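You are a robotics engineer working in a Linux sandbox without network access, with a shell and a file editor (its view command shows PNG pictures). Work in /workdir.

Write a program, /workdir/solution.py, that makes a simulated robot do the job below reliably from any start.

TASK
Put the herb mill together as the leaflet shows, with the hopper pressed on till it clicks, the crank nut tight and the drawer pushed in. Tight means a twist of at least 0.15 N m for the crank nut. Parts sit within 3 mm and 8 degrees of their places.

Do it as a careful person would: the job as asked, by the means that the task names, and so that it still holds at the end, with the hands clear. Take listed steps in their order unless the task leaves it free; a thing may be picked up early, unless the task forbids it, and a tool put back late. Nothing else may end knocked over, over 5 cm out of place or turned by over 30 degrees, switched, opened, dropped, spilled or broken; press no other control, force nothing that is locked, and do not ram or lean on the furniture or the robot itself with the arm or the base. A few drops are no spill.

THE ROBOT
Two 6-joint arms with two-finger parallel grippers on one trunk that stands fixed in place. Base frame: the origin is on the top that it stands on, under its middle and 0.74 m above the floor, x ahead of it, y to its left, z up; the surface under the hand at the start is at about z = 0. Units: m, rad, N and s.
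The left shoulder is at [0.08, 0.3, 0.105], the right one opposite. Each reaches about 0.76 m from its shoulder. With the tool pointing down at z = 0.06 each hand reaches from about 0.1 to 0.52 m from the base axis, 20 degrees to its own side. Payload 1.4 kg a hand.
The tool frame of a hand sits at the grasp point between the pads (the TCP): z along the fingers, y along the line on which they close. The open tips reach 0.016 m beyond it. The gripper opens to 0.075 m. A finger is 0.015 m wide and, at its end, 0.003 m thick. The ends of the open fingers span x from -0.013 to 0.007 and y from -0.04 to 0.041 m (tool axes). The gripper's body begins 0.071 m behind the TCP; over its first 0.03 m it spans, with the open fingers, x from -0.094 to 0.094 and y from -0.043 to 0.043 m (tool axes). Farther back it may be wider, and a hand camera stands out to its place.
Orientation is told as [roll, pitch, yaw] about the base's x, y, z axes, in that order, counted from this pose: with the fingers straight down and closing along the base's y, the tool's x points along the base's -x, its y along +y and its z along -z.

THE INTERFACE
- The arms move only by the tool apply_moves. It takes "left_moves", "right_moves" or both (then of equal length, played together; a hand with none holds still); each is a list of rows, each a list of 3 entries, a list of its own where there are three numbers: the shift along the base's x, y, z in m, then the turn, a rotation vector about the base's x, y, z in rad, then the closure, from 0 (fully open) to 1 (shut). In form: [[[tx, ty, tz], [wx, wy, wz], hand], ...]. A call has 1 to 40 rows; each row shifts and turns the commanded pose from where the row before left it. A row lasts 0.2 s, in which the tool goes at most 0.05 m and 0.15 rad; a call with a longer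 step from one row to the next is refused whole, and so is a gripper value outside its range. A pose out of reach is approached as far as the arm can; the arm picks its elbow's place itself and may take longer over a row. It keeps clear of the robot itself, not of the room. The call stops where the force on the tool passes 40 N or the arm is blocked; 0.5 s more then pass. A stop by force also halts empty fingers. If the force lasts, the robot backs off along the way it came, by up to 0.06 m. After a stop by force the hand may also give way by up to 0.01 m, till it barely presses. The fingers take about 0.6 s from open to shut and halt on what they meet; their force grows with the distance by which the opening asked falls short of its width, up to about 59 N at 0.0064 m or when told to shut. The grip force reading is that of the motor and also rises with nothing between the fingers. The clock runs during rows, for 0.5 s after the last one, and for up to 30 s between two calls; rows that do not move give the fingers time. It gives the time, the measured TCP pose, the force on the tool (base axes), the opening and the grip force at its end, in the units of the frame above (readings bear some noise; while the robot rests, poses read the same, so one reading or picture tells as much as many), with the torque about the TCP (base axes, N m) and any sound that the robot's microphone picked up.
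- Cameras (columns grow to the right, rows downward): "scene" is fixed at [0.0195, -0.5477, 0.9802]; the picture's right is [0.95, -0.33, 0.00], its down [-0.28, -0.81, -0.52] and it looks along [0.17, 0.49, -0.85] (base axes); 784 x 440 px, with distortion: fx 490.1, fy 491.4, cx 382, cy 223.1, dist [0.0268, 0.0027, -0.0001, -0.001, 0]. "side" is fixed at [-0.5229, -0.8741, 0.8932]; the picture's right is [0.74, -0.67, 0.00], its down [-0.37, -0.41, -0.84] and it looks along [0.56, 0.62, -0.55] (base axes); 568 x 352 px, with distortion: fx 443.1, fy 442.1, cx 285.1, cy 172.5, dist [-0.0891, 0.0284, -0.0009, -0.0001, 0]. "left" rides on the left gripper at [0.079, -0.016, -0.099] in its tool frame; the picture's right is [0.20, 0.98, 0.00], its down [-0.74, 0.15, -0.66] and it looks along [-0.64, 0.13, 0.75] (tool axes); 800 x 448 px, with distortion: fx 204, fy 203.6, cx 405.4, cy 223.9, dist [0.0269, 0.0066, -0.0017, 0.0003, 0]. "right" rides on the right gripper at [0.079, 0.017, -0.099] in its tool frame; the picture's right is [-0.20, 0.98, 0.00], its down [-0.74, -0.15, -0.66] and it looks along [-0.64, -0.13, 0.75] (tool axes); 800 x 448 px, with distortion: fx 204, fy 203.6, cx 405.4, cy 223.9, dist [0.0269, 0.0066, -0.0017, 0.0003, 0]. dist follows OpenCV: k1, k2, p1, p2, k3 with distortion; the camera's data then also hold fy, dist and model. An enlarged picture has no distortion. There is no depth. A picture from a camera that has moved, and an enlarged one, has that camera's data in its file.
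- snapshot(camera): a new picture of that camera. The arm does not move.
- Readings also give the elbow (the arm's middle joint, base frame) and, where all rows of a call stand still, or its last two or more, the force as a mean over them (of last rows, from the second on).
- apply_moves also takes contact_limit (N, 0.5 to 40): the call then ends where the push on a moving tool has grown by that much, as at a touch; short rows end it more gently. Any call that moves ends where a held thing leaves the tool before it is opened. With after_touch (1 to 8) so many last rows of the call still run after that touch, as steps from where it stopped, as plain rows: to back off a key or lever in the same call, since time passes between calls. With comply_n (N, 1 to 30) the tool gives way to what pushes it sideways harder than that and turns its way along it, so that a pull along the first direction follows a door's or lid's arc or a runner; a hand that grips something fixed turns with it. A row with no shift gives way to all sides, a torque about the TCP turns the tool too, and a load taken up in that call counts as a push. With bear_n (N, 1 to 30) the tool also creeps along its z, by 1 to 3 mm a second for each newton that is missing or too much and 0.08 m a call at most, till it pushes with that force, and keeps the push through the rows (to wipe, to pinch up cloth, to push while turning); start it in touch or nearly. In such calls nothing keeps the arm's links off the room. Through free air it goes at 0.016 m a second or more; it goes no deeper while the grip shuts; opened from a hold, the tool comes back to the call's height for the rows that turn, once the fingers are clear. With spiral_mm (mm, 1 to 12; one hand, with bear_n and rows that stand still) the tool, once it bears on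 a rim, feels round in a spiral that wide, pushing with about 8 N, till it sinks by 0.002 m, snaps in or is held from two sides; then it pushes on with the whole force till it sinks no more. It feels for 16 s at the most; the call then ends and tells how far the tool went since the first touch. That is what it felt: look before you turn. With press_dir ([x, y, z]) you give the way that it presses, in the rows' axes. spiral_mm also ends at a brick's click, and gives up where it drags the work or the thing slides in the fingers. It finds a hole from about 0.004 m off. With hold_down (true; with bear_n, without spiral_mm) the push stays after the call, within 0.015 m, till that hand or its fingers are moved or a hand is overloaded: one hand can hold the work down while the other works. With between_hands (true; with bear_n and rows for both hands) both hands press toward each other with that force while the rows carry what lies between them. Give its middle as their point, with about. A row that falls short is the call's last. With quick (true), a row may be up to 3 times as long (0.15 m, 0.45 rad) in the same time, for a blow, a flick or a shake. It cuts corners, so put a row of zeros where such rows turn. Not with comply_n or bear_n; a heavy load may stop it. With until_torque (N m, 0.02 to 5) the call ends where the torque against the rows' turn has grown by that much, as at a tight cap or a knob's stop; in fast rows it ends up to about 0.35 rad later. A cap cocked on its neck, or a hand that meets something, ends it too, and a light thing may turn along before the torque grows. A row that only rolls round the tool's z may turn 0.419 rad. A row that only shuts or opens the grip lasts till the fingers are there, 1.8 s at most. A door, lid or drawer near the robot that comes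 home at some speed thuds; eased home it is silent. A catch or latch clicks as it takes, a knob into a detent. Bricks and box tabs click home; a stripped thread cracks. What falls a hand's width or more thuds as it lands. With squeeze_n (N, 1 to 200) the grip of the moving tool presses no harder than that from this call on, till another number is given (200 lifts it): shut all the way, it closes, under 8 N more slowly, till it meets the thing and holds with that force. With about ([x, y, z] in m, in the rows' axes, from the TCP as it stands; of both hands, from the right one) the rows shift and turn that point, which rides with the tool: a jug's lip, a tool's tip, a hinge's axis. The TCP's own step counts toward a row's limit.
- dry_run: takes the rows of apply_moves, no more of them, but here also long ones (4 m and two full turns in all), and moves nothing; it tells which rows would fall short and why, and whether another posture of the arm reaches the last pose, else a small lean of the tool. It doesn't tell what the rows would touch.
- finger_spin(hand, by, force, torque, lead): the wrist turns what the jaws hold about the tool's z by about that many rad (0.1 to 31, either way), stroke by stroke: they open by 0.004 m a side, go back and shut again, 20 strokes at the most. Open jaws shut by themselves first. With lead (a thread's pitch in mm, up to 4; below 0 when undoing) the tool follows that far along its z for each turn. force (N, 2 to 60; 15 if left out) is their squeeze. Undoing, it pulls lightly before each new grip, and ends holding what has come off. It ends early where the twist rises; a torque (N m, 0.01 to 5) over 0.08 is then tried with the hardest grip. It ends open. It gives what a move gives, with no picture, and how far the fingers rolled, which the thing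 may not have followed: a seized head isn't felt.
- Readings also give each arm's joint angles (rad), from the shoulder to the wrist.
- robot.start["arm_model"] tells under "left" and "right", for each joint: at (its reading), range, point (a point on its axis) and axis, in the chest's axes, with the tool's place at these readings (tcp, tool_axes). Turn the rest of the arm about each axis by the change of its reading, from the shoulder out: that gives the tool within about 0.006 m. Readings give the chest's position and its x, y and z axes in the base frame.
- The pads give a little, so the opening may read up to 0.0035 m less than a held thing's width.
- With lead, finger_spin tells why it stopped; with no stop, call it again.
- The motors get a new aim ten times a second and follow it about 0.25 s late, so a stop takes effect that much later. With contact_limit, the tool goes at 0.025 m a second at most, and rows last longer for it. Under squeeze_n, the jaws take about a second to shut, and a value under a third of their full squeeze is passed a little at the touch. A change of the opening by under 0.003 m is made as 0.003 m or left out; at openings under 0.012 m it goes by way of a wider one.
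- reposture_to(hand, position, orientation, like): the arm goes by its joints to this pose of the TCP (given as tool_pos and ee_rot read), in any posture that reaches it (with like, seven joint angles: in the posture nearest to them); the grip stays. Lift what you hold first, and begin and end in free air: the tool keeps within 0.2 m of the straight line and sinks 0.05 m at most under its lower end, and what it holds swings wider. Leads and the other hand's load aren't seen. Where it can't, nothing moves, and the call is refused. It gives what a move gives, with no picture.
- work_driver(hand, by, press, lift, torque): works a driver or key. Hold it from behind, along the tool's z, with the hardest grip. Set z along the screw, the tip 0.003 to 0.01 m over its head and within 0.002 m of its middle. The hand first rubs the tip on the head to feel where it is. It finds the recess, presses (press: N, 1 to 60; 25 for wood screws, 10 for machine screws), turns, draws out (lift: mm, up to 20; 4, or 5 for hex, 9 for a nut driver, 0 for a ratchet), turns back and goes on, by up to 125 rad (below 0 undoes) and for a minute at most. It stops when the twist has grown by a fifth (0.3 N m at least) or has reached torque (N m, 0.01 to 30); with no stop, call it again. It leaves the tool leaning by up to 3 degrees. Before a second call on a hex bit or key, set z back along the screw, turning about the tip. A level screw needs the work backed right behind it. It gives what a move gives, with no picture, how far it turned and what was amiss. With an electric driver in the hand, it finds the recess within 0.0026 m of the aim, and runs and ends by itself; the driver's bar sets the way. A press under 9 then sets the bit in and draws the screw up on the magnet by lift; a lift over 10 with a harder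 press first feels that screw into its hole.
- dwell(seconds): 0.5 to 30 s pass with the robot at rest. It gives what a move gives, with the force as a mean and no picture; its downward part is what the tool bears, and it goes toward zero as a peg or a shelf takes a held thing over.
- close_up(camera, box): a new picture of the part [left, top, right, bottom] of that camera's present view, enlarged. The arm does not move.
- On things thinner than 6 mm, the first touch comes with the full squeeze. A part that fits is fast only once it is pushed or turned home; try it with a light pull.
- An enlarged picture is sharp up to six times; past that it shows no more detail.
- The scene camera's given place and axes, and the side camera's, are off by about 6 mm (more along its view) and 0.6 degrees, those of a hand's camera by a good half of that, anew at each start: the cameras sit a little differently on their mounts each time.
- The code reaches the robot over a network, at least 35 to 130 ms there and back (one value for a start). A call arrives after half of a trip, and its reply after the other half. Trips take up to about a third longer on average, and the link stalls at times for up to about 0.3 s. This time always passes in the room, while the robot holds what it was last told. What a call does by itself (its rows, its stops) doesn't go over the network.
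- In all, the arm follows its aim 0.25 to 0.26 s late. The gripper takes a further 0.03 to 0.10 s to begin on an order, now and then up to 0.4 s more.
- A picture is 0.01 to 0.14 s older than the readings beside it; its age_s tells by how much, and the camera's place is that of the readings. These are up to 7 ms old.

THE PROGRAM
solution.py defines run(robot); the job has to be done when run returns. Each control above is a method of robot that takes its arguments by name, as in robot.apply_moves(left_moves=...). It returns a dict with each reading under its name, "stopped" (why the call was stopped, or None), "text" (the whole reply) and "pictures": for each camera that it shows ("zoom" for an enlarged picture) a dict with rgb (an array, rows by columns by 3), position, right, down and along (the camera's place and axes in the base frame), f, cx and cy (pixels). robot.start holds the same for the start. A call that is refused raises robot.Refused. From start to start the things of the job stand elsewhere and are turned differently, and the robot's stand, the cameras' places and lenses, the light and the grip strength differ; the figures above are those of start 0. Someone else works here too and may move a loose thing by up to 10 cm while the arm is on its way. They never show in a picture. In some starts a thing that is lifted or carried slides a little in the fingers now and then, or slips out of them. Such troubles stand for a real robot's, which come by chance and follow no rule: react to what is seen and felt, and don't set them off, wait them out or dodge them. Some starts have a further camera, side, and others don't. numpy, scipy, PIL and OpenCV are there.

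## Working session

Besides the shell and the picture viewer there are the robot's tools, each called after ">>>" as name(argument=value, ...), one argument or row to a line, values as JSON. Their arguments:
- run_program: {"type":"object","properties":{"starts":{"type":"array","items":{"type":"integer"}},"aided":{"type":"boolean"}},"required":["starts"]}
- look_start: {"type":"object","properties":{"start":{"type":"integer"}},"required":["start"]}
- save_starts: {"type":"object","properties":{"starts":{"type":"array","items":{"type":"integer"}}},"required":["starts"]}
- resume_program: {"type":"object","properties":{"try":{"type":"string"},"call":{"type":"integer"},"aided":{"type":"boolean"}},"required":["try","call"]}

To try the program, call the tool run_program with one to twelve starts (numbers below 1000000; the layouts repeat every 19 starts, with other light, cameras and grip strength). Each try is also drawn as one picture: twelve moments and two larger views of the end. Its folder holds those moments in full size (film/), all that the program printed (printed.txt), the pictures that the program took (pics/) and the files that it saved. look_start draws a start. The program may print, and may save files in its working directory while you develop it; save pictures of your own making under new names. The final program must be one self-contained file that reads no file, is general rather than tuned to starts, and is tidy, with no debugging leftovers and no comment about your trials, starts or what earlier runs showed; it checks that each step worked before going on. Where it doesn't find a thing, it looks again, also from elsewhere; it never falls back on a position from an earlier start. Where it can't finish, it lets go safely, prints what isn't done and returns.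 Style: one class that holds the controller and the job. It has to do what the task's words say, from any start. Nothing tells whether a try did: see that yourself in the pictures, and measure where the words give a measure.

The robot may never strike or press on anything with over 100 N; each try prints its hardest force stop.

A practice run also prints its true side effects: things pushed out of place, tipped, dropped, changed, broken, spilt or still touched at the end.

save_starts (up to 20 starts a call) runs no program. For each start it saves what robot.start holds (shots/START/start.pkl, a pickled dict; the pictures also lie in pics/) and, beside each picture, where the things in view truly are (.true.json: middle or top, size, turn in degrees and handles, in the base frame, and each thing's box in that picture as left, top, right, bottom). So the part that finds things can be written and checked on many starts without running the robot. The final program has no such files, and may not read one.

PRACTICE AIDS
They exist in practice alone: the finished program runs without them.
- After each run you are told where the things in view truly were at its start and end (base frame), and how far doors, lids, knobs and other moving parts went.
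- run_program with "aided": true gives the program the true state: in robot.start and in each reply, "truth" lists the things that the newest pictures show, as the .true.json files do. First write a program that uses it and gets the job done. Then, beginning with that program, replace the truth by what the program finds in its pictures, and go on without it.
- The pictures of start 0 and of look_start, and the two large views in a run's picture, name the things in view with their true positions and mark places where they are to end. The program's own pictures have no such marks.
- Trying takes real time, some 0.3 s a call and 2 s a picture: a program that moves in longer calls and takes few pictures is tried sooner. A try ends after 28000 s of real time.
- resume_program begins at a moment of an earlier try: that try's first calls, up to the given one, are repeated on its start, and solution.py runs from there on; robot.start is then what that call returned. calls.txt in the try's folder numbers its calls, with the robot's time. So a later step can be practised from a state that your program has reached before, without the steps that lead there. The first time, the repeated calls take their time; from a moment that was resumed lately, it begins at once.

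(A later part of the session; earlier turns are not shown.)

View /workdir/v/sc0.png

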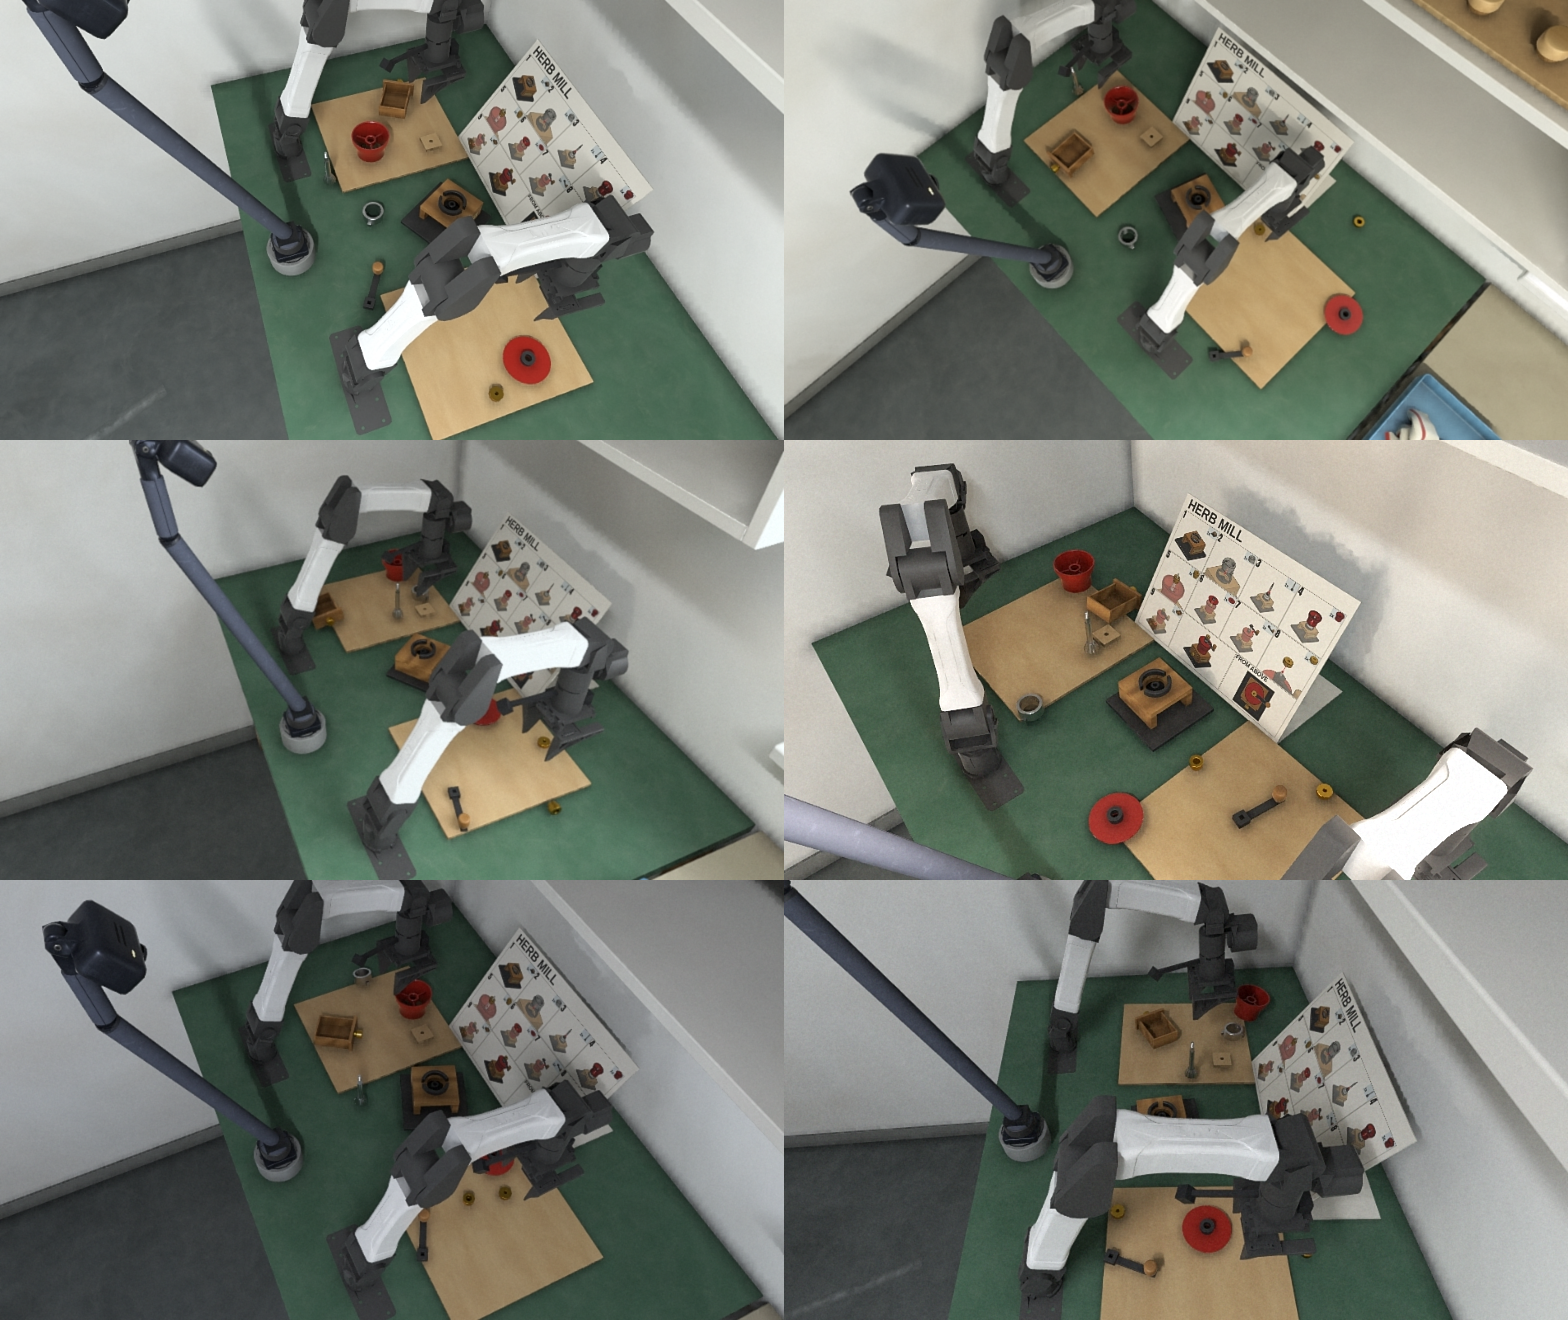

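```bash
cd /workdir; python3 -c "
import json,glob,pickle
for i in range(19):
    t=json.load(open(f'shots/{i}/pics/000_scene.true.json'))['things']
    s=pickle.load(open(f'shots/{i}/start.pkl','rb')); P=s['pictures']
    print('---',i, s['left_tool_pos'], s['right_tool_pos'], P['scene']['position'], len(P), P['scene']['f'], P['left']['f'])
    for o in t:
        if 'size' in o: print('   ',o['name'].ljust(13),*o['centre'],'yaw',o['yaw'],'tilt',o['tilt'],o['foot_top_z'] if o['tilt'] else '', '' if 'box' in o else 'hidden', {k:v for k,v in o.items() if k not in ('name','centre','size','yaw','tilt','foot_top_z','box')} or '')
        else: print('   ',o)
"
```

```text
--- 0 [0.3977, 0.2926, 0.113] [0.3977, -0.2941, 0.1212] [ 0.0195 -0.5477  0.9802] 4 490.1 204.0
    mill base     0.356 -0.025 0.035 yaw -60.0 tilt 0   
    ring burr     0.2 0.041 0.012 yaw -126.0 tilt 0   
    burr spindle  0.13 0.167 0.056 yaw 5.0 tilt 0   
    bearing bush  0.327 -0.212 0.018 yaw -63.0 tilt 0  hidden 
    hopper lid    0.378 -0.376 0.019 yaw 75.0 tilt 0   
    mill crank    0.145 -0.132 0.017 yaw 58.0 tilt 0   
    mill drawer   0.37 0.364 0.027 yaw 150.0 tilt 0   
    mill hopper   0.253 0.221 0.038 yaw -71.0 tilt 0   
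    crank nut     0.293 -0.415 0.015 yaw -161.0 tilt 0   
    parts board   0.316 0.277 0.009 yaw -90.0 tilt 0   
    parts board   0.318 -0.303 0.004 yaw -90.0 tilt 0   
    leaflet       0.578 -0.012 0.133 yaw -90.0 tilt 0   
--- 1 [0.3977, 0.2942, 0.1134] [0.3987, -0.2942, 0.1216] [-0.0862 -0.5073  1.422 ] 4 598.4 204.0
    mill base     0.361 -0.128 0.035 yaw -107.0 tilt 0   
    ring burr     0.187 -0.072 0.012 yaw -111.0 tilt 0   
    burr spindle  0.379 0.343 0.056 yaw 61.0 tilt 0   
    bearing bush  0.631 -0.447 0.01 yaw -152.0 tilt 0   
    hopper lid    0.423 -0.573 0.016 yaw 68.0 tilt 8 [-0.003, 0.035]  
    mill crank    0.162 -0.45 0.025 yaw -38.0 tilt 0   
    mill drawer   0.225 0.197 0.027 yaw -87.0 tilt 0   
    mill hopper   0.421 0.204 0.038 yaw 13.0 tilt 0   
    crank nut     0.436 -0.288 0.015 yaw -97.0 tilt 0   
    parts board   0.335 0.175 0.009 yaw -91.0 tilt 0   
    parts board   0.325 -0.405 0.004 yaw -91.0 tilt 0   
    leaflet       0.592 -0.12 0.133 yaw -91.0 tilt 0   
--- 2 [0.3985, 0.294, 0.1125] [0.3982, -0.2943, 0.1208] [-0.1602 -0.8741  1.0404] 4 598.4 204.0
    mill base     0.346 0.087 0.035 yaw 36.0 tilt 0   
    ring burr     0.457 0.361 0.02 yaw -65.0 tilt 0   
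    burr spindle  0.359 0.298 0.064 yaw 156.0 tilt 0   
    bearing bush  0.401 -0.38 0.012 yaw 175.0 tilt 90 [-0.005, 0.028]  
    hopper lid    0.397 -0.098 0.019 yaw -113.0 tilt 0   
    mill crank    0.225 -0.311 0.025 yaw -104.0 tilt 0   
    mill drawer   0.178 0.382 0.026 yaw -1.0 tilt 10 [0.0, 0.052]  
    mill hopper   0.441 0.484 0.038 yaw 123.0 tilt 0   
    crank nut     0.473 -0.237 0.015 yaw 134.0 tilt 0   
    parts board   0.35 0.372 0.009 yaw -91.0 tilt 0   
    parts board   0.344 -0.208 0.004 yaw -91.0 tilt 0   
    leaflet       0.608 0.079 0.133 yaw -91.0 tilt 0   
    washing tub   0.296 -0.685 0.03 yaw -90.0 tilt 0   
    {'name': 'tea towel', 'centre': [0.279, -0.704, 0.028], 'corners': [[0.155, -0.699, 0.04], [0.22, -0.786, 0.027], [0.387, -0.648, 0.005], [0.362, -0.611, 0.014]], 'top_z': 0.075, 'own_corners': [[0.287, -0.605, 0.009], [0.387, -0.648, 0.005], [0.343, -0.704, 0.035], [0.163, -0.696, 0.005]], 'lies_open': 0.17}
--- 3 [0.1869, 0.6303, 0.1057] [0.3982, -0.294, 0.121] [-0.0345 -0.3757  0.9263] 4 598.4 204.0
    mill base     0.388 0.204 0.035 yaw 2.0 tilt 0   
    ring burr     0.184 0.342 0.02 yaw -145.0 tilt 0   
    burr spindle  0.36 0.403 0.064 yaw -171.0 tilt 0   
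    bearing bush  0.356 0.054 0.018 yaw 158.0 tilt 0   
    hopper lid    0.187 0.057 0.016 yaw -12.0 tilt 7 [-0.003, 0.034]  
    mill crank    0.387 -0.077 0.025 yaw -8.0 tilt 0   
    mill drawer   0.482 0.488 0.027 yaw 101.0 tilt 11 [-0.004, 0.057]  
    mill hopper   0.451 0.609 0.038 yaw 73.0 tilt 0   
    crank nut     0.494 -0.122 0.015 yaw -37.0 tilt 0   
    parts board   0.314 0.494 0.009 yaw -87.0 tilt 0   
    parts board   0.345 -0.086 0.004 yaw -87.0 tilt 0   
    washing tub   0.296 -0.585 0.03 yaw -90.0 tilt 0  hidden 
    {'name': 'tea towel', 'centre': [0.279, -0.604, 0.028], 'corners': [[0.155, -0.599, 0.04], [0.22, -0.686, 0.027], [0.387, -0.548, 0.005], [0.362, -0.511, 0.014]], 'top_z': 0.075, 'own_corners': [[0.287, -0.505, 0.009], [0.387, -0.548, 0.005], [0.343, -0.604, 0.035], [0.163, -0.596, 0.005]], 'lies_open': 0.17}
--- 4 [0.3979, 0.2936, 0.1136] [0.3978, -0.2936, 0.1224] [-0.0415 -0.6336  1.1747] 4 598.4 204.0
    mill base     0.375 -0.005 0.035 yaw -22.0 tilt 0   
    ring burr     0.377 0.412 0.019 yaw 95.0 tilt 15 [-0.001, 0.039]  
    burr spindle  0.22 0.063 0.056 yaw 160.0 tilt 0   
    bearing bush  0.324 -0.258 0.018 yaw 132.0 tilt 0   
    hopper lid    0.423 -0.19 0.019 yaw -78.0 tilt 0   
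    mill crank    0.204 -0.287 0.025 yaw 62.0 tilt 0   
    mill drawer   0.249 0.26 0.027 yaw 57.0 tilt 0   
    mill hopper   0.452 0.265 0.038 yaw 158.0 tilt 0   
    crank nut     0.401 -0.277 0.015 yaw 68.0 tilt 0   
    parts board   0.346 0.258 0.009 yaw -90.0 tilt 0   
    parts board   0.346 -0.322 0.004 yaw -90.0 tilt 0   
    leaflet       0.607 -0.032 0.133 yaw -90.0 tilt 0   
--- 5 [0.3952, 0.2935, 0.1163] [0.399, -0.2943, 0.1229] [ 0.2557 -0.5798  0.8225] 4 453.7 204.0
    mill base     0.307 0.004 0.035 yaw 94.0 tilt 0   
    ring burr     0.503 0.291 0.02 yaw -15.0 tilt 0   
    burr spindle  0.376 0.155 0.064 yaw -49.0 tilt 0   
    bearing bush  0.535 -0.29 0.01 yaw 85.0 tilt 180 [0.0, 0.019]  
    hopper lid    0.359 -0.237 0.019 yaw 11.0 tilt 0   
    mill crank    0.215 -0.291 0.025 yaw -25.0 tilt 0   
    mill drawer   0.303 0.323 0.027 yaw -157.0 tilt 0   
    mill hopper   0.562 0.38 0.036 yaw 91.0 tilt 10 [-0.003, 0.074]  
    crank nut     0.194 -0.19 0.015 yaw -97.0 tilt 0   
    parts board   0.375 0.285 0.009 yaw -94.0 tilt 0   
    parts board   0.332 -0.293 0.004 yaw -94.0 tilt 0   
    leaflet       0.614 -0.023 0.133 yaw -94.0 tilt 0   
--- 6 [0.3968, 0.2936, 0.1128] [0.398, -0.2935, 0.1212] [-0.2065 -0.7352  1.1452] 4 598.4 204.0
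    mill base     0.342 -0.013 0.035 yaw -114.0 tilt 0   
    ring burr     0.354 0.164 0.02 yaw 64.0 tilt 0   
    burr spindle  0.417 0.419 0.064 yaw 78.0 tilt 0   
    bearing bush  0.286 -0.3 0.018 yaw -165.0 tilt 0   
    hopper lid    0.42 -0.194 0.019 yaw 41.0 tilt 0   
    mill crank    0.407 -0.386 0.025 yaw -85.0 tilt 0   
    mill drawer   0.202 0.226 0.027 yaw -20.0 tilt 0   
    mill hopper   0.511 0.383 0.036 yaw -164.0 tilt 10 [-0.003, 0.075]  
    crank nut     0.479 -0.384 0.015 yaw -102.0 tilt 0   
    parts board   0.361 -0.305 0.004 yaw -87.0 tilt 0   
    parts board   0.336 0.275 0.009 yaw -88.0 tilt 0   
    leaflet       0.61 -0.003 0.133 yaw -87.0 tilt 0   
--- 7 [0.3969, 0.2924, 0.1128] [0.2537, -0.4813, 0.1223] [ 0.1882 -0.932   1.2121] 4 592.6 204.0
    mill base     0.341 -0.026 0.035 yaw 52.0 tilt 0   
    ring burr     0.425 0.23 0.02 yaw 111.0 tilt 0   
    burr spindle  0.208 0.227 0.064 yaw -129.0 tilt 0   
    bearing bush  0.173 -0.336 0.018 yaw 60.0 tilt 0   
    hopper lid    0.497 -0.423 0.017 yaw -31.0 tilt 9 [-0.003, 0.037]  
    mill crank    0.298 -0.46 0.027 yaw -79.0 tilt 12 [0.0, 0.054]  
    mill drawer   0.253 0.372 0.027 yaw 162.0 tilt 0   
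    mill hopper   0.448 0.349 0.038 yaw -173.0 tilt 0   
    crank nut     0.369 -0.234 0.015 yaw 34.0 tilt 0   
    parts board   0.358 0.262 0.009 yaw -93.0 tilt 0   
    parts board   0.327 -0.318 0.004 yaw -93.0 tilt 0   
    washing tub   0.296 -0.785 0.03 yaw -90.0 tilt 0  hidden 
    {'name': 'tea towel', 'centre': [0.279, -0.804, 0.028], 'corners': [[0.155, -0.799, 0.04], [0.22, -0.886, 0.027], [0.387, -0.748, 0.005], [0.362, -0.711, 0.014]], 'top_z': 0.075, 'own_corners': [[0.287, -0.705, 0.009], [0.387, -0.748, 0.005], [0.343, -0.804, 0.035], [0.163, -0.796, 0.005]], 'lies_open': 0.17}
    leaflet       0.604 -0.042 0.133 yaw -93.0 tilt 0   
--- 8 [0.3977, 0.2925, 0.1133] [0.3986, -0.2933, 0.1216] [-0.311   0.576   0.7708] 4 489.0 204.0
    mill base     0.319 0.085 0.035 yaw 127.0 tilt 0   
    ring burr     0.2 0.302 0.02 yaw 7.0 tilt 0   
    burr spindle  0.469 -0.035 0.056 yaw 99.0 tilt 0   
    bearing bush  0.209 -0.306 0.018 yaw -117.0 tilt 0   
    hopper lid    0.248 -0.134 0.019 yaw -179.0 tilt 0   
    mill crank    0.256 -0.365 0.025 yaw 24.0 tilt 0   
    mill drawer   0.202 0.458 0.027 yaw -44.0 tilt 0   
    mill hopper   0.418 0.411 0.038 yaw 178.0 tilt 0   
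    crank nut     0.364 -0.304 0.015 yaw 162.0 tilt 0   
    parts board   0.346 0.358 0.009 yaw -90.0 tilt 0   
    parts board   0.346 -0.222 0.004 yaw -90.0 tilt 0   
    leaflet       0.607 0.068 0.133 yaw -90.0 tilt 0   
    washing tub   0.296 -0.685 0.03 yaw -90.0 tilt 0   
    {'name': 'tea towel', 'centre': [0.279, -0.704, 0.028], 'corners': [[0.155, -0.699, 0.04], [0.22, -0.786, 0.027], [0.387, -0.648, 0.005], [0.362, -0.611, 0.014]], 'top_z': 0.075, 'own_corners': [[0.287, -0.605, 0.009], [0.387, -0.648, 0.005], [0.343, -0.704, 0.035], [0.163, -0.696, 0.005]], 'lies_open': 0.17, 'box': [573, 78, 621, 126]}
--- 9 [0.3976, 0.2927, 0.1132] [0.3981, -0.2933, 0.1217] [-0.7411 -0.7194  1.3386] 4 598.4 204.0
    mill base     0.362 0.161 0.035 yaw 159.0 tilt 0   
    ring burr     0.386 0.352 0.02 yaw -49.0 tilt 0   
    burr spindle  0.221 0.257 0.056 yaw -163.0 tilt 0   
    bearing bush  0.206 0.114 0.01 yaw -115.0 tilt 0   
    hopper lid    0.475 -0.232 0.019 yaw -14.0 tilt 0   
    mill crank    0.202 -0.184 0.025 yaw 169.0 tilt 0   
    mill drawer   0.211 0.385 0.027 yaw -19.0 tilt 0   
    mill hopper   0.29 0.565 0.038 yaw 151.0 tilt 0   
    crank nut     0.193 -0.077 0.015 yaw 53.0 tilt 0   
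    parts board   0.377 0.46 0.009 yaw -92.0 tilt 0   
    parts board   0.356 -0.119 0.004 yaw -92.0 tilt 0   
    leaflet       0.628 0.161 0.133 yaw -92.0 tilt 0   
    washing tub   0.296 -0.585 0.03 yaw -90.0 tilt 0   
    {'name': 'tea towel', 'centre': [0.279, -0.604, 0.028], 'corners': [[0.155, -0.599, 0.04], [0.22, -0.686, 0.027], [0.387, -0.548, 0.005], [0.362, -0.511, 0.014]], 'top_z': 0.075, 'own_corners': [[0.287, -0.505, 0.009], [0.387, -0.548, 0.005], [0.343, -0.604, 0.035], [0.163, -0.596, 0.005]], 'lies_open': 0.17, 'box': [570, 327, 642, 408]}
--- 10 [0.3969, 0.2934, 0.1138] [0.3983, -0.2937, 0.1221] [ 0.0078 -0.8679  0.6556] 4 498.5 204.0
    mill base     0.31 -0.113 0.035 yaw -165.0 tilt 0   
    ring burr     0.345 0.063 0.02 yaw -71.0 tilt 0   
    burr spindle  0.616 0.122 0.01 yaw 127.0 tilt 97 [-0.015, 0.034]  
    bearing bush  0.4 -0.526 0.018 yaw -90.0 tilt 0   
    hopper lid    0.433 -0.289 0.019 yaw 138.0 tilt 0   
    mill crank    0.239 -0.392 0.025 yaw 12.0 tilt 0   
    mill drawer   0.244 0.265 0.027 yaw -54.0 tilt 0   
    mill hopper   0.525 0.264 0.038 yaw -168.0 tilt 0   
    crank nut     0.325 -0.278 0.015 yaw -38.0 tilt 0   
    parts board   0.376 0.162 0.009 yaw -91.0 tilt 0   
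    parts board   0.364 -0.418 0.004 yaw -91.0 tilt 0   
    leaflet       0.631 -0.133 0.133 yaw -91.0 tilt 0   
--- 11 [0.397, 0.2928, 0.1134] [0.3984, -0.2938, 0.1214] [ 0.0343 -0.2366  1.1238] 4 499.6 204.0
    mill base     0.386 0.041 0.035 yaw -91.0 tilt 0   
    ring burr     0.213 0.197 0.02 yaw 139.0 tilt 0   
    burr spindle  0.232 -0.019 0.056 yaw -165.0 tilt 0   
    bearing bush  0.414 -0.167 0.018 yaw -22.0 tilt 0   
    hopper lid    0.206 -0.222 0.019 yaw -84.0 tilt 0   
    mill crank    0.496 -0.392 0.025 yaw -28.0 tilt 0   
    mill drawer   0.258 0.372 0.027 yaw 81.0 tilt 0   
    mill hopper   0.381 0.198 0.038 yaw 48.0 tilt 0   
    crank nut     0.486 -0.259 0.015 yaw 34.0 tilt 0   
    parts board   0.355 0.321 0.009 yaw -89.0 tilt 0   
    parts board   0.364 -0.26 0.004 yaw -89.0 tilt 0   
    leaflet       0.621 0.035 0.133 yaw -89.0 tilt 0   
    washing tub   0.296 -0.685 0.03 yaw -90.0 tilt 0   
    {'name': 'tea towel', 'centre': [0.279, -0.704, 0.028], 'corners': [[0.155, -0.699, 0.04], [0.22, -0.786, 0.027], [0.387, -0.648, 0.005], [0.362, -0.611, 0.014]], 'top_z': 0.075, 'own_corners': [[0.287, -0.605, 0.009], [0.387, -0.648, 0.005], [0.343, -0.704, 0.035], [0.163, -0.696, 0.005]], 'lies_open': 0.17, 'box': [583, 390, 668, 451]}
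--- 12 [0.2143, 0.5107, 0.1134] [0.3978, -0.2937, 0.1223] [-0.4404 -0.6887  0.8441] 4 598.4 204.0
    mill base     0.34 0.043 0.035 yaw -18.0 tilt 0   
    ring burr     0.358 0.212 0.02 yaw -16.0 tilt 0   
    burr spindle  0.251 0.429 0.064 yaw 47.0 tilt 0   
    bearing bush  0.353 -0.055 0.01 yaw 127.0 tilt 180 [0.0, 0.019]  
    hopper lid    0.428 -0.21 0.019 yaw 137.0 tilt 0   
    mill crank    0.2 -0.187 0.025 yaw 109.0 tilt 0   
    mill drawer   0.507 0.49 0.027 yaw 67.0 tilt 9 [-0.001, 0.055]  
    mill hopper   0.505 0.361 0.038 yaw -171.0 tilt 0   
    crank nut     0.219 -0.277 0.015 yaw -83.0 tilt 0   
    parts board   0.346 -0.238 0.004 yaw -92.0 tilt 0   
    parts board   0.371 0.342 0.009 yaw -92.0 tilt 0   
    leaflet       0.62 0.041 0.133 yaw -92.0 tilt 0   
    washing tub   0.296 -0.685 0.03 yaw -90.0 tilt 0   
    {'name': 'tea towel', 'centre': [0.279, -0.704, 0.028], 'corners': [[0.155, -0.699, 0.04], [0.22, -0.786, 0.027], [0.387, -0.648, 0.005], [0.362, -0.611, 0.014]], 'top_z': 0.075, 'own_corners': [[0.287, -0.605, 0.009], [0.387, -0.648, 0.005], [0.343, -0.704, 0.035], [0.163, -0.696, 0.005]], 'lies_open': 0.17, 'box': [725, 442, 756, 453]}
--- 13 [0.3973, 0.2941, 0.1124] [0.3978, -0.2934, 0.1215] [-0.1659 -0.2828  0.9627] 4 585.8 204.0
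    mill base     0.373 0.257 0.035 yaw -88.0 tilt 0   
    ring burr     0.263 0.638 0.02 yaw 75.0 tilt 0   
    burr spindle  0.259 0.378 0.056 yaw -27.0 tilt 0   
    bearing bush  0.169 0.117 0.018 yaw 51.0 tilt 0   
    hopper lid    0.366 0.065 0.019 yaw 9.0 tilt 0   
    mill crank    0.414 -0.043 0.025 yaw -138.0 tilt 0   
    mill drawer   0.162 0.652 0.027 yaw -164.0 tilt 0   
    mill hopper   0.461 0.594 0.038 yaw 174.0 tilt 0   
    crank nut     0.193 -0.083 0.015 yaw -14.0 tilt 0   
    leaflet       0.578 0.281 0.133 yaw -91.0 tilt 0   
    washing tub   0.296 -0.485 0.03 yaw -90.0 tilt 0   
    {'name': 'tea towel', 'centre': [0.279, -0.504, 0.028], 'corners': [[0.155, -0.499, 0.04], [0.22, -0.586, 0.027], [0.387, -0.448, 0.005], [0.362, -0.411, 0.014]], 'top_z': 0.075, 'own_corners': [[0.287, -0.405, 0.009], [0.387, -0.448, 0.005], [0.343, -0.504, 0.035], [0.163, -0.496, 0.005]], 'lies_open': 0.17}
    parts board   0.32 0.574 0.009 yaw -91.0 tilt 0   
    parts board   0.314 -0.006 0.004 yaw -91.0 tilt 0   
--- 14 [0.3978, 0.2934, 0.1129] [0.399, -0.2937, 0.121] [-0.1797 -0.6139  1.2081] 4 598.4 204.0
    mill base     0.355 0.085 0.035 yaw 61.0 tilt 0   
    ring burr     0.386 0.301 0.02 yaw 145.0 tilt 0   
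    burr spindle  0.588 0.33 0.01 yaw -52.0 tilt 97 [-0.015, 0.034]  
    bearing bush  0.393 -0.289 0.018 yaw -111.0 tilt 0   
    hopper lid    0.385 -0.379 0.017 yaw 6.0 tilt 10 [-0.001, 0.036]  
    mill crank    0.182 -0.271 0.025 yaw -52.0 tilt 0   
    mill drawer   0.196 0.175 0.023 yaw 5.0 tilt 7 [-0.002, 0.049]  
    mill hopper   0.398 0.399 0.038 yaw -174.0 tilt 0   
    crank nut     0.298 -0.054 0.007 yaw -107.0 tilt 0   
    parts board   0.346 0.358 0.009 yaw -90.0 tilt 0   
    parts board   0.346 -0.222 0.004 yaw -90.0 tilt 0   
    leaflet       0.607 0.068 0.133 yaw -90.0 tilt 0   
    washing tub   0.296 -0.685 0.03 yaw -90.0 tilt 0   
    {'name': 'tea towel', 'centre': [0.279, -0.704, 0.028], 'corners': [[0.155, -0.699, 0.04], [0.22, -0.786, 0.027], [0.387, -0.648, 0.005], [0.362, -0.611, 0.014]], 'top_z': 0.075, 'own_corners': [[0.287, -0.605, 0.009], [0.387, -0.648, 0.005], [0.343, -0.704, 0.035], [0.163, -0.696, 0.005]], 'lies_open': 0.17, 'box': [564, 428, 622, 452]}
--- 15 [0.3984, 0.2927, 0.1135] [0.398, -0.2942, 0.1211] [-0.3303 -0.7469  1.5118] 4 598.4 204.0
    mill base     0.328 0.051 0.035 yaw 146.0 tilt 0   
    ring burr     0.203 0.197 0.018 yaw 82.0 tilt 12 [-0.001, 0.037]  
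    burr spindle  0.408 0.228 0.064 yaw 95.0 tilt 0   
    bearing bush  0.191 -0.102 0.018 yaw 22.0 tilt 0   
    hopper lid    0.352 -0.135 0.019 yaw -87.0 tilt 0   
    mill crank    0.317 -0.275 0.025 yaw -84.0 tilt 0   
    mill drawer   0.186 0.414 0.027 yaw 120.0 tilt 0   
    mill hopper   0.362 0.435 0.038 yaw -96.0 tilt 0   
    crank nut     0.37 -0.289 0.015 yaw 58.0 tilt 0   
    parts board   0.346 0.358 0.009 yaw -90.0 tilt 0   
    parts board   0.346 -0.222 0.004 yaw -90.0 tilt 0   
    leaflet       0.607 0.068 0.133 yaw -90.0 tilt 0   
    washing tub   0.296 -0.685 0.03 yaw -90.0 tilt 0   
    {'name': 'tea towel', 'centre': [0.279, -0.704, 0.028], 'corners': [[0.155, -0.699, 0.04], [0.22, -0.786, 0.027], [0.387, -0.648, 0.005], [0.362, -0.611, 0.014]], 'top_z': 0.075, 'own_corners': [[0.287, -0.605, 0.009], [0.387, -0.648, 0.005], [0.343, -0.704, 0.035], [0.163, -0.696, 0.005]], 'lies_open': 0.17, 'box': [548, 411, 608, 452]}
--- 16 [0.226, 0.503, 0.1134] [0.3988, -0.2944, 0.1216] [-0.4474 -0.7253  1.0147] 4 598.4 204.0
    mill base     0.382 0.106 0.035 yaw 74.0 tilt 0   
    ring burr     0.231 0.238 0.02 yaw 67.0 tilt 0   
    burr spindle  0.455 0.34 0.064 yaw -174.0 tilt 0   
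    bearing bush  0.444 -0.216 0.018 yaw -111.0 tilt 0   
    hopper lid    0.216 -0.296 0.019 yaw 109.0 tilt 0   
    mill crank    0.396 -0.341 0.025 yaw 144.0 tilt 0   
    mill drawer   0.184 0.401 0.027 yaw -86.0 tilt 0   
    mill hopper   0.41 0.488 0.038 yaw -31.0 tilt 0   
    crank nut     0.469 -0.261 0.015 yaw -63.0 tilt 0   
    parts board   0.347 -0.21 0.004 yaw -89.0 tilt 0   
    parts board   0.341 0.37 0.009 yaw -89.0 tilt 0   
    washing tub   0.296 -0.685 0.03 yaw -90.0 tilt 0   
    leaflet       0.605 0.083 0.133 yaw -89.0 tilt 0   
    {'name': 'tea towel', 'centre': [0.279, -0.704, 0.028], 'corners': [[0.155, -0.699, 0.04], [0.22, -0.786, 0.027], [0.387, -0.648, 0.005], [0.362, -0.611, 0.014]], 'top_z': 0.075, 'own_corners': [[0.287, -0.605, 0.009], [0.387, -0.648, 0.005], [0.343, -0.704, 0.035], [0.163, -0.696, 0.005]], 'lies_open': 0.17, 'box': [660, 428, 712, 453]}
--- 17 [0.3975, 0.2928, 0.1113] [0.3991, -0.2929, 0.1206] [-0.2864 -0.564   0.7332] 4 598.4 204.0
    mill base     0.398 0.09 0.035 yaw 77.0 tilt 0   
    ring burr     0.239 0.049 0.012 yaw 24.0 tilt 0   
    burr spindle  0.167 0.134 0.056 yaw 29.0 tilt 0   
    bearing bush  0.491 -0.229 0.018 yaw 43.0 tilt 0   
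    hopper lid    0.203 -0.193 0.019 yaw -176.0 tilt 0   
    mill crank    0.398 -0.364 0.024 yaw -33.0 tilt 14 [-0.001, 0.049]  
    mill drawer   0.323 0.287 0.027 yaw 75.0 tilt 0   
    mill hopper   0.495 0.464 0.038 yaw -170.0 tilt 0   
    crank nut     0.297 -0.097 0.015 yaw 65.0 tilt 0   
    parts board   0.374 0.373 0.009 yaw -92.0 tilt 0   
    parts board   0.359 -0.207 0.004 yaw -91.0 tilt 0   
    leaflet       0.628 0.076 0.133 yaw -91.0 tilt 0   
    washing tub   0.296 -0.685 0.03 yaw -90.0 tilt 0   
    {'name': 'tea towel', 'centre': [0.279, -0.704, 0.028], 'corners': [[0.155, -0.699, 0.04], [0.22, -0.786, 0.027], [0.387, -0.648, 0.005], [0.362, -0.611, 0.014]], 'top_z': 0.075, 'own_corners': [[0.287, -0.605, 0.009], [0.387, -0.648, 0.005], [0.343, -0.704, 0.035], [0.163, -0.696, 0.005]], 'lies_open': 0.17}
--- 18 [0.3987, 0.2939, 0.1072] [0.3988, -0.2935, 0.1219] [-0.2131 -0.6074  1.2752] 4 598.4 204.0
    mill base     0.371 0.096 0.035 yaw 103.0 tilt 0   
    ring burr     0.308 0.259 0.02 yaw 102.0 tilt 0   
    burr spindle  0.313 -0.03 0.056 yaw -159.0 tilt 0   
    bearing bush  0.202 -0.289 0.018 yaw -115.0 tilt 0   
    hopper lid    0.19 -0.08 0.016 yaw 12.0 tilt 8 [-0.003, 0.035]  
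    mill crank    0.413 -0.372 0.025 yaw 84.0 tilt 0   
    mill drawer   0.21 0.392 0.027 yaw -39.0 tilt 0   
    mill hopper   0.439 0.485 0.038 yaw -22.0 tilt 0   
    crank nut     0.251 -0.264 0.015 yaw -79.0 tilt 0   
    parts board   0.33 0.363 0.009 yaw -89.0 tilt 0   
    parts board   0.344 -0.217 0.004 yaw -89.0 tilt 0   
    leaflet       0.598 0.079 0.133 yaw -89.0 tilt 0   
    washing tub   0.296 -0.685 0.03 yaw -90.0 tilt 0   
    {'name': 'tea towel', 'centre': [0.279, -0.704, 0.028], 'corners': [[0.155, -0.699, 0.04], [0.22, -0.786, 0.027], [0.387, -0.648, 0.005], [0.362, -0.611, 0.014]], 'top_z': 0.075, 'own_corners': [[0.287, -0.605, 0.009], [0.387, -0.648, 0.005], [0.343, -0.704, 0.035], [0.163, -0.696, 0.005]], 'lies_open': 0.17, 'box': [562, 418, 620, 452]}
```

```bash
cd /workdir; cat > solution.py <<'EOF'
import numpy as np
def run(robot):
    print(robot.start.get("truth"))
    for box in ([350,40,590,310],[370,50,500,150],[460,100,590,200],[350,110,480,210],[440,150,570,250],[350,170,480,270],[440,210,570,310],[310,205,440,320],[250,95,370,225]):
        r=robot.close_up(camera="scene",box=box)
        z=r["pictures"]["zoom"]
        print({k:(v if k!='rgb' else v.shape) for k,v in z.items()}, r["text"][:200], r.get("t"))
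EOF
```

```text
(no output)
```

>>> run_program(
  starts=[3],
  aided=true,
)

```text
start 3: the program ran to its end; ended at 1 s after 9 calls; force stops 0; side effects: none; picture: runs/002_start3/film.png
truly, at the start (base frame, m): mill base middle [0.388, 0.204, 0.035], turned 2.0 degrees; ring burr middle [0.184, 0.342, 0.02], turned -145.0 degrees; burr spindle middle [0.36, 0.403, 0.064], turned -171.0 degrees; bearing bush middle [0.356, 0.054, 0.018], turned 158.0 degrees; hopper lid middle [0.187, 0.057, 0.016], turned -12.0 degrees; mill crank middle [0.387, -0.077, 0.025], turned -8.0 degrees; mill drawer middle [0.482, 0.488, 0.027], turned 101.0 degrees; mill hopper middle [0.451, 0.609, 0.038], turned 73.0 degrees; crank nut middle [0.494, -0.122, 0.015], turned -37.0 degrees; parts board middle [0.314, 0.494, 0.009], turned -87.0 degrees; parts board middle [0.345, -0.086, 0.004], turned -87.0 degrees; washing tub middle [0.296, -0.585, 0.03], turned -90.0 degrees; tea towel middle [0.279, -0.604, 0.028], its own corners [[0.287, -0.505, 0.009], [0.387, -0.548, 0.005], [0.343, -0.604, 0.035], [0.163, -0.596, 0.005]], 17% lying open
truly, at the end (base frame, m): mill base middle [0.388, 0.204, 0.035], turned 2.0 degrees; ring burr middle [0.184, 0.342, 0.02], turned -145.0 degrees; burr spindle middle [0.36, 0.403, 0.064], turned -171.0 degrees; bearing bush middle [0.356, 0.054, 0.018], turned 158.0 degrees; hopper lid middle [0.187, 0.057, 0.016], turned -12.0 degrees; mill crank middle [0.387, -0.077, 0.025], turned -8.0 degrees; mill drawer middle [0.482, 0.488, 0.027], turned 101.0 degrees; mill hopper middle [0.451, 0.609, 0.038], turned 73.0 degrees; crank nut middle [0.494, -0.122, 0.015], turned -37.0 degrees; parts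 board middle [0.314, 0.494, 0.009], turned -87.0 degrees; parts board middle [0.345, -0.086, 0.004], turned -87.0 degrees; washing tub middle [0.296, -0.585, 0.03], turned -90.0 degrees; tea towel middle [0.279, -0.604, 0.028], its own corners [[0.287, -0.505, 0.009], [0.387, -0.548, 0.005], [0.343, -0.604, 0.035], [0.163, -0.596, 0.005]], 17% lying open
ts own None
{'position': array([-0.0345, -0.3757,  0.9263]), 'right': array([ 0.7961, -0.6052,  0.    ]), 'down': array([-0.4507, -0.5928, -0.6674]), 'along': array([ 0.4039,  0.5313, -0.7447]), 'f': 2669.8, 'cx': 155.6, 'cy': 768.1, 'age_s': 0.08, 'rgb': (443, 784, 3)} 4.46 times; it has an f, cx and cy of its own None
{'position': array([-0.0345, -0.3757,  0.9263]), 'right': array([ 0.7961, -0.6052,  0.    ]), 'down': array([-0.4507, -0.5928, -0.6674]), 'along': array([ 0.4039,  0.5313, -0.7447]), 'f': 2663.2, 'cx': -243.3, 'cy': 545.6, 'age_s': 0.074, 'rgb': (443, 784, 3)} 4.45 times; it has an f, cx and cy of its own None
{'position': array([-0.0345, -0.3757,  0.9263]), 'right': array([ 0.7961, -0.6052,  0.    ]), 'down': array([-0.4507, -0.5928, -0.6674]), 'along': array([ 0.4039,  0.5313, -0.7447]), 'f': 2663.2, 'cx': 245.1, 'cy': 501.4, 'age_s': 0.068, 'rgb': (443, 784, 3)} 4.45 times; it has an f, cx and cy of its own None
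{'position': array([-0.0345, -0.3757,  0.9263]), 'right': array([ 0.7961, -0.6052,  0.    ]), 'down': array([-0.4507, -0.5928, -0.6674]), 'along': array([ 0.4039,  0.5313, -0.7447]), 'f': 2660.9, 'cx': -154.4, 'cy': 323.9, 'age_s': 0.061, 'rgb': (443, 784, 3)} 4.45 times; it has an f, cx and cy of its own None
{'position': array([-0.0345, -0.3757,  0.9263]), 'right': array([ 0.7961, -0.6052,  0.    ]), 'down': array([-0.4507, -0.5928, -0.6674]), 'along': array([ 0.4039,  0.5313, -0.7447]), 'f': 2660.9, 'cx': 245.2, 'cy': 235.3, 'age_s': 0.111, 'rgb': (443, 784, 3)} 4.45 times; it has an f, cx and cy of its own None
{'position': array([-0.0345, -0.3757,  0.9263]), 'right': array([ 0.7961, -0.6052,  0.    ]), 'down': array([-0.4507, -0.5928, -0.6674]), 'along': array([ 0.4039,  0.5313, -0.7447]), 'f': 2663.2, 'cx': -154.7, 'cy': 58.0, 'age_s': 0.095, 'rgb': (443, 784, 3)} 4.45 times; it has an f, cx and cy of its own None
{'position': array([-0.0345, -0.3757,  0.9263]), 'right': array([ 0.7961, -0.6052,  0.    ]), 'down': array([-0.4507, -0.5928, -0.6674]), 'along': array([ 0.4039,  0.5313, -0.7447]), 'f': 2314.3, 'cx': 418.9, 'cy': 69.7, 'age_s': 0.089, 'rgb': (443, 784, 3)} 3.87 times; it has an f, cx and cy of its own None
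{'position': array([-0.0345, -0.3757,  0.9263]), 'right': array([ 0.7961, -0.6052,  0.    ]), 'down': array([-0.4507, -0.5928, -0.6674]), 'along': array([ 0.4039,  0.5313, -0.7447]), 'f': 2048.8, 'cx': 637.9, 'cy': 436.9, 'age_s': 0.092, 'rgb': (443, 784, 3)} 3.42 times; it has an f, cx and cy of its own None
```

```bash
cd /workdir; ls -R runs/002_start3 | head -60; head -c 3000 runs/002_start3/printed.txt; cat runs/002_start3/calls.txt
```

```text
runs/002_start3:
calls.txt
film
film.png
pics
printed.txt
solution.py

runs/002_start3/film:
00_0s.png
01_0s.png
02_0s.png
03_0s.png
04_0s.png
05_0s.png
06_1s.png
07_1s.png
08_1s.png
09_1s.png
10_1s.png
11_1s.png

runs/002_start3/pics:
000_left.json
000_left.png
000_right.json
000_right.png
000_scene.json
000_scene.png
000_side.json
000_side.png
001_zoom.json
001_zoom.png
002_zoom.json
002_zoom.png
003_zoom.json
003_zoom.png
004_zoom.json
004_zoom.png
005_zoom.json
005_zoom.png
006_zoom.json
006_zoom.png
007_zoom.json
007_zoom.png
008_zoom.json
008_zoom.png
009_zoom.json
009_zoom.png
[{'name': 'mill base', 'centre': [0.388, 0.204, 0.035], 'size': [0.15, 0.15, 0.07], 'yaw': 2.0, 'tilt': 0, 'foot_top_z': [0.0, 0.07]}, {'name': 'ring burr', 'centre': [0.184, 0.342, 0.02], 'size': [0.06, 0.047, 0.024], 'yaw': -145.0, 'tilt': 0, 'foot_top_z': [0.008, 0.032]}, {'name': 'burr spindle', 'centre': [0.36, 0.403, 0.064], 'size': [0.031, 0.031, 0.113], 'yaw': -171.0, 'tilt': 0, 'foot_top_z': [0.008, 0.121]}, {'name': 'bearing bush', 'centre': [0.356, 0.054, 0.018], 'size': [0.023, 0.023, 0.019], 'yaw': 158.0, 'tilt': 0, 'foot_top_z': [0.008, 0.027]}, {'name': 'hopper lid', 'centre': [0.187, 0.057, 0.016], 'size': [0.09, 0.09, 0.021], 'yaw': -12.0, 'tilt': 7, 'foot_top_z': [-0.003, 0.034]}, {'name': 'mill crank', 'centre': [0.387, -0.077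, 0.025], 'size': [0.098, 0.023, 0.034], 'yaw': -8.0, 'tilt': 0, 'foot_top_z': [0.008, 0.042]}, {'name': 'mill drawer', 'centre': [0.482, 0.488, 0.027], 'size': [0.084, 0.113, 0.038], 'yaw': 101.0, 'tilt': 11, 'foot_top_z': [-0.004, 0.057]}, {'name': 'mill hopper', 'centre': [0.451, 0.609, 0.038], 'size': [0.09, 0.09, 0.06], 'yaw': 73.0, 'tilt': 0, 'foot_top_z': [0.008, 0.068]}, {'name': 'crank nut', 'centre': [0.494, -0.122, 0.015], 'size': [0.026, 0.026, 0.014], 'yaw': -37.0, 'tilt': 0, 'foot_top_z': [0.008, 0.022]}, {'name': 'parts board', 'centre': [0.314, 0.494, 0.009], 'size': [0.3, 0.33, 0.018], 'yaw': -87.0, 'tilt': 0, 'foot_top_z': [0.0, 0.018]}, {'name': 'parts board', 'centre': [0.345, -0.086, 0.004], 'size': [0.3, 0.33, 0.008], 'yaw': -87.0, 'tilt': 0, 'foot_top_z': [0.0, 0.008]}, {'name': 'washing tub', 'centre': [0.296, -0.585, 0.03], 'size': [0.21, 0.29, 0.06], 'yaw': -90.0, 'tilt': 0, 'foot_top_z': [0.0, 0.06]}, {'name': 'tea towel', 'centre': [0.279, -0.604, 0.028], 'corners': [[0.155, -0.599, 0.04], [0.22, -0.686, 0.027], [0.387, -0.548, 0.005], [0.362, -0.511, 0.014]], 'top_z': 0.075, 'own_corners': [[0.287, -0.505, 0.009], [0.387, -0.548, 0.005], [0.343, -0.604, 0.035], [0.163, -0.596, 0.005]], 'lies_open': 0.17}]
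{'position': array([-0.0345, -0.3757,  0.9263]), 'right': array([ 0.7961, -0.6052,  0.    ]), 'down': array([-0.4507, -0.5928, -0.6674]), 'along': array([ 0.4039,  0.5313, -0.7447]), 'f': 987.5, 'cx': 247.2, 'cy': 300.4, 'age_s': 0.087, 'rgb': (443, 784, 3)} 1.65 times; it has an f, cx and cy of its own None
{'position': array([-0.0345, -0.3757,  0.9263]), 'right': array([ 0.7961, -0.6052,  0.    ]), 'down': array([-0.4507, -0.5928, -0.6674]), 'along': array([ 0.4039,  0.5313, -0.7447]), 'f': 2669.8, 'cx': 155.6, 'cy': 768.1, 'age_s': 0.08, 'rgb': (443, 784, 3)} 4.46 times; it has an f, cx and cy of its own None
{'position': array([-0.0345, -0.3757,  0.9263]), 'right': array([ 0.7961, -0.6052,  0.    ]), 'down': array([-0.4507, -0.5928, -0.6674]), 'along': array([ 0.4039,  0.5313, -0.7447]), 'f': 2663.2, 'cx': -243.3, 'cy': 545.6, 'age_s': 0.074, 'rgb': (443, 784, 3)} 4.45 times; it has an f, cx and cy of its own None
{'position': array([-0.0345, -0.3757,  0.9263]), 'right': a1 0.1 s close_up
2 0.1 s close_up
3 0.2 s close_up
4 0.2 s close_up
5 0.3 s close_up
6 0.4 s close_up
7 0.4 s close_up
8 0.5 s close_up
9 0.5 s close_up
```

```bash
cd /workdir; python3 -c "
import cv2,numpy as np
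I=lambda k:cv2.imread(f'runs/002_start3/pics/00{k}_zoom.png')
cv2.imwrite('v/a.png',np.vstack([np.hstack([I(2),I(3)]),np.hstack([I(4),I(5)]),np.hstack([I(6),I(7)]),np.hstack([I(8),I(9)])]))
"
```

```text
(no output)
```

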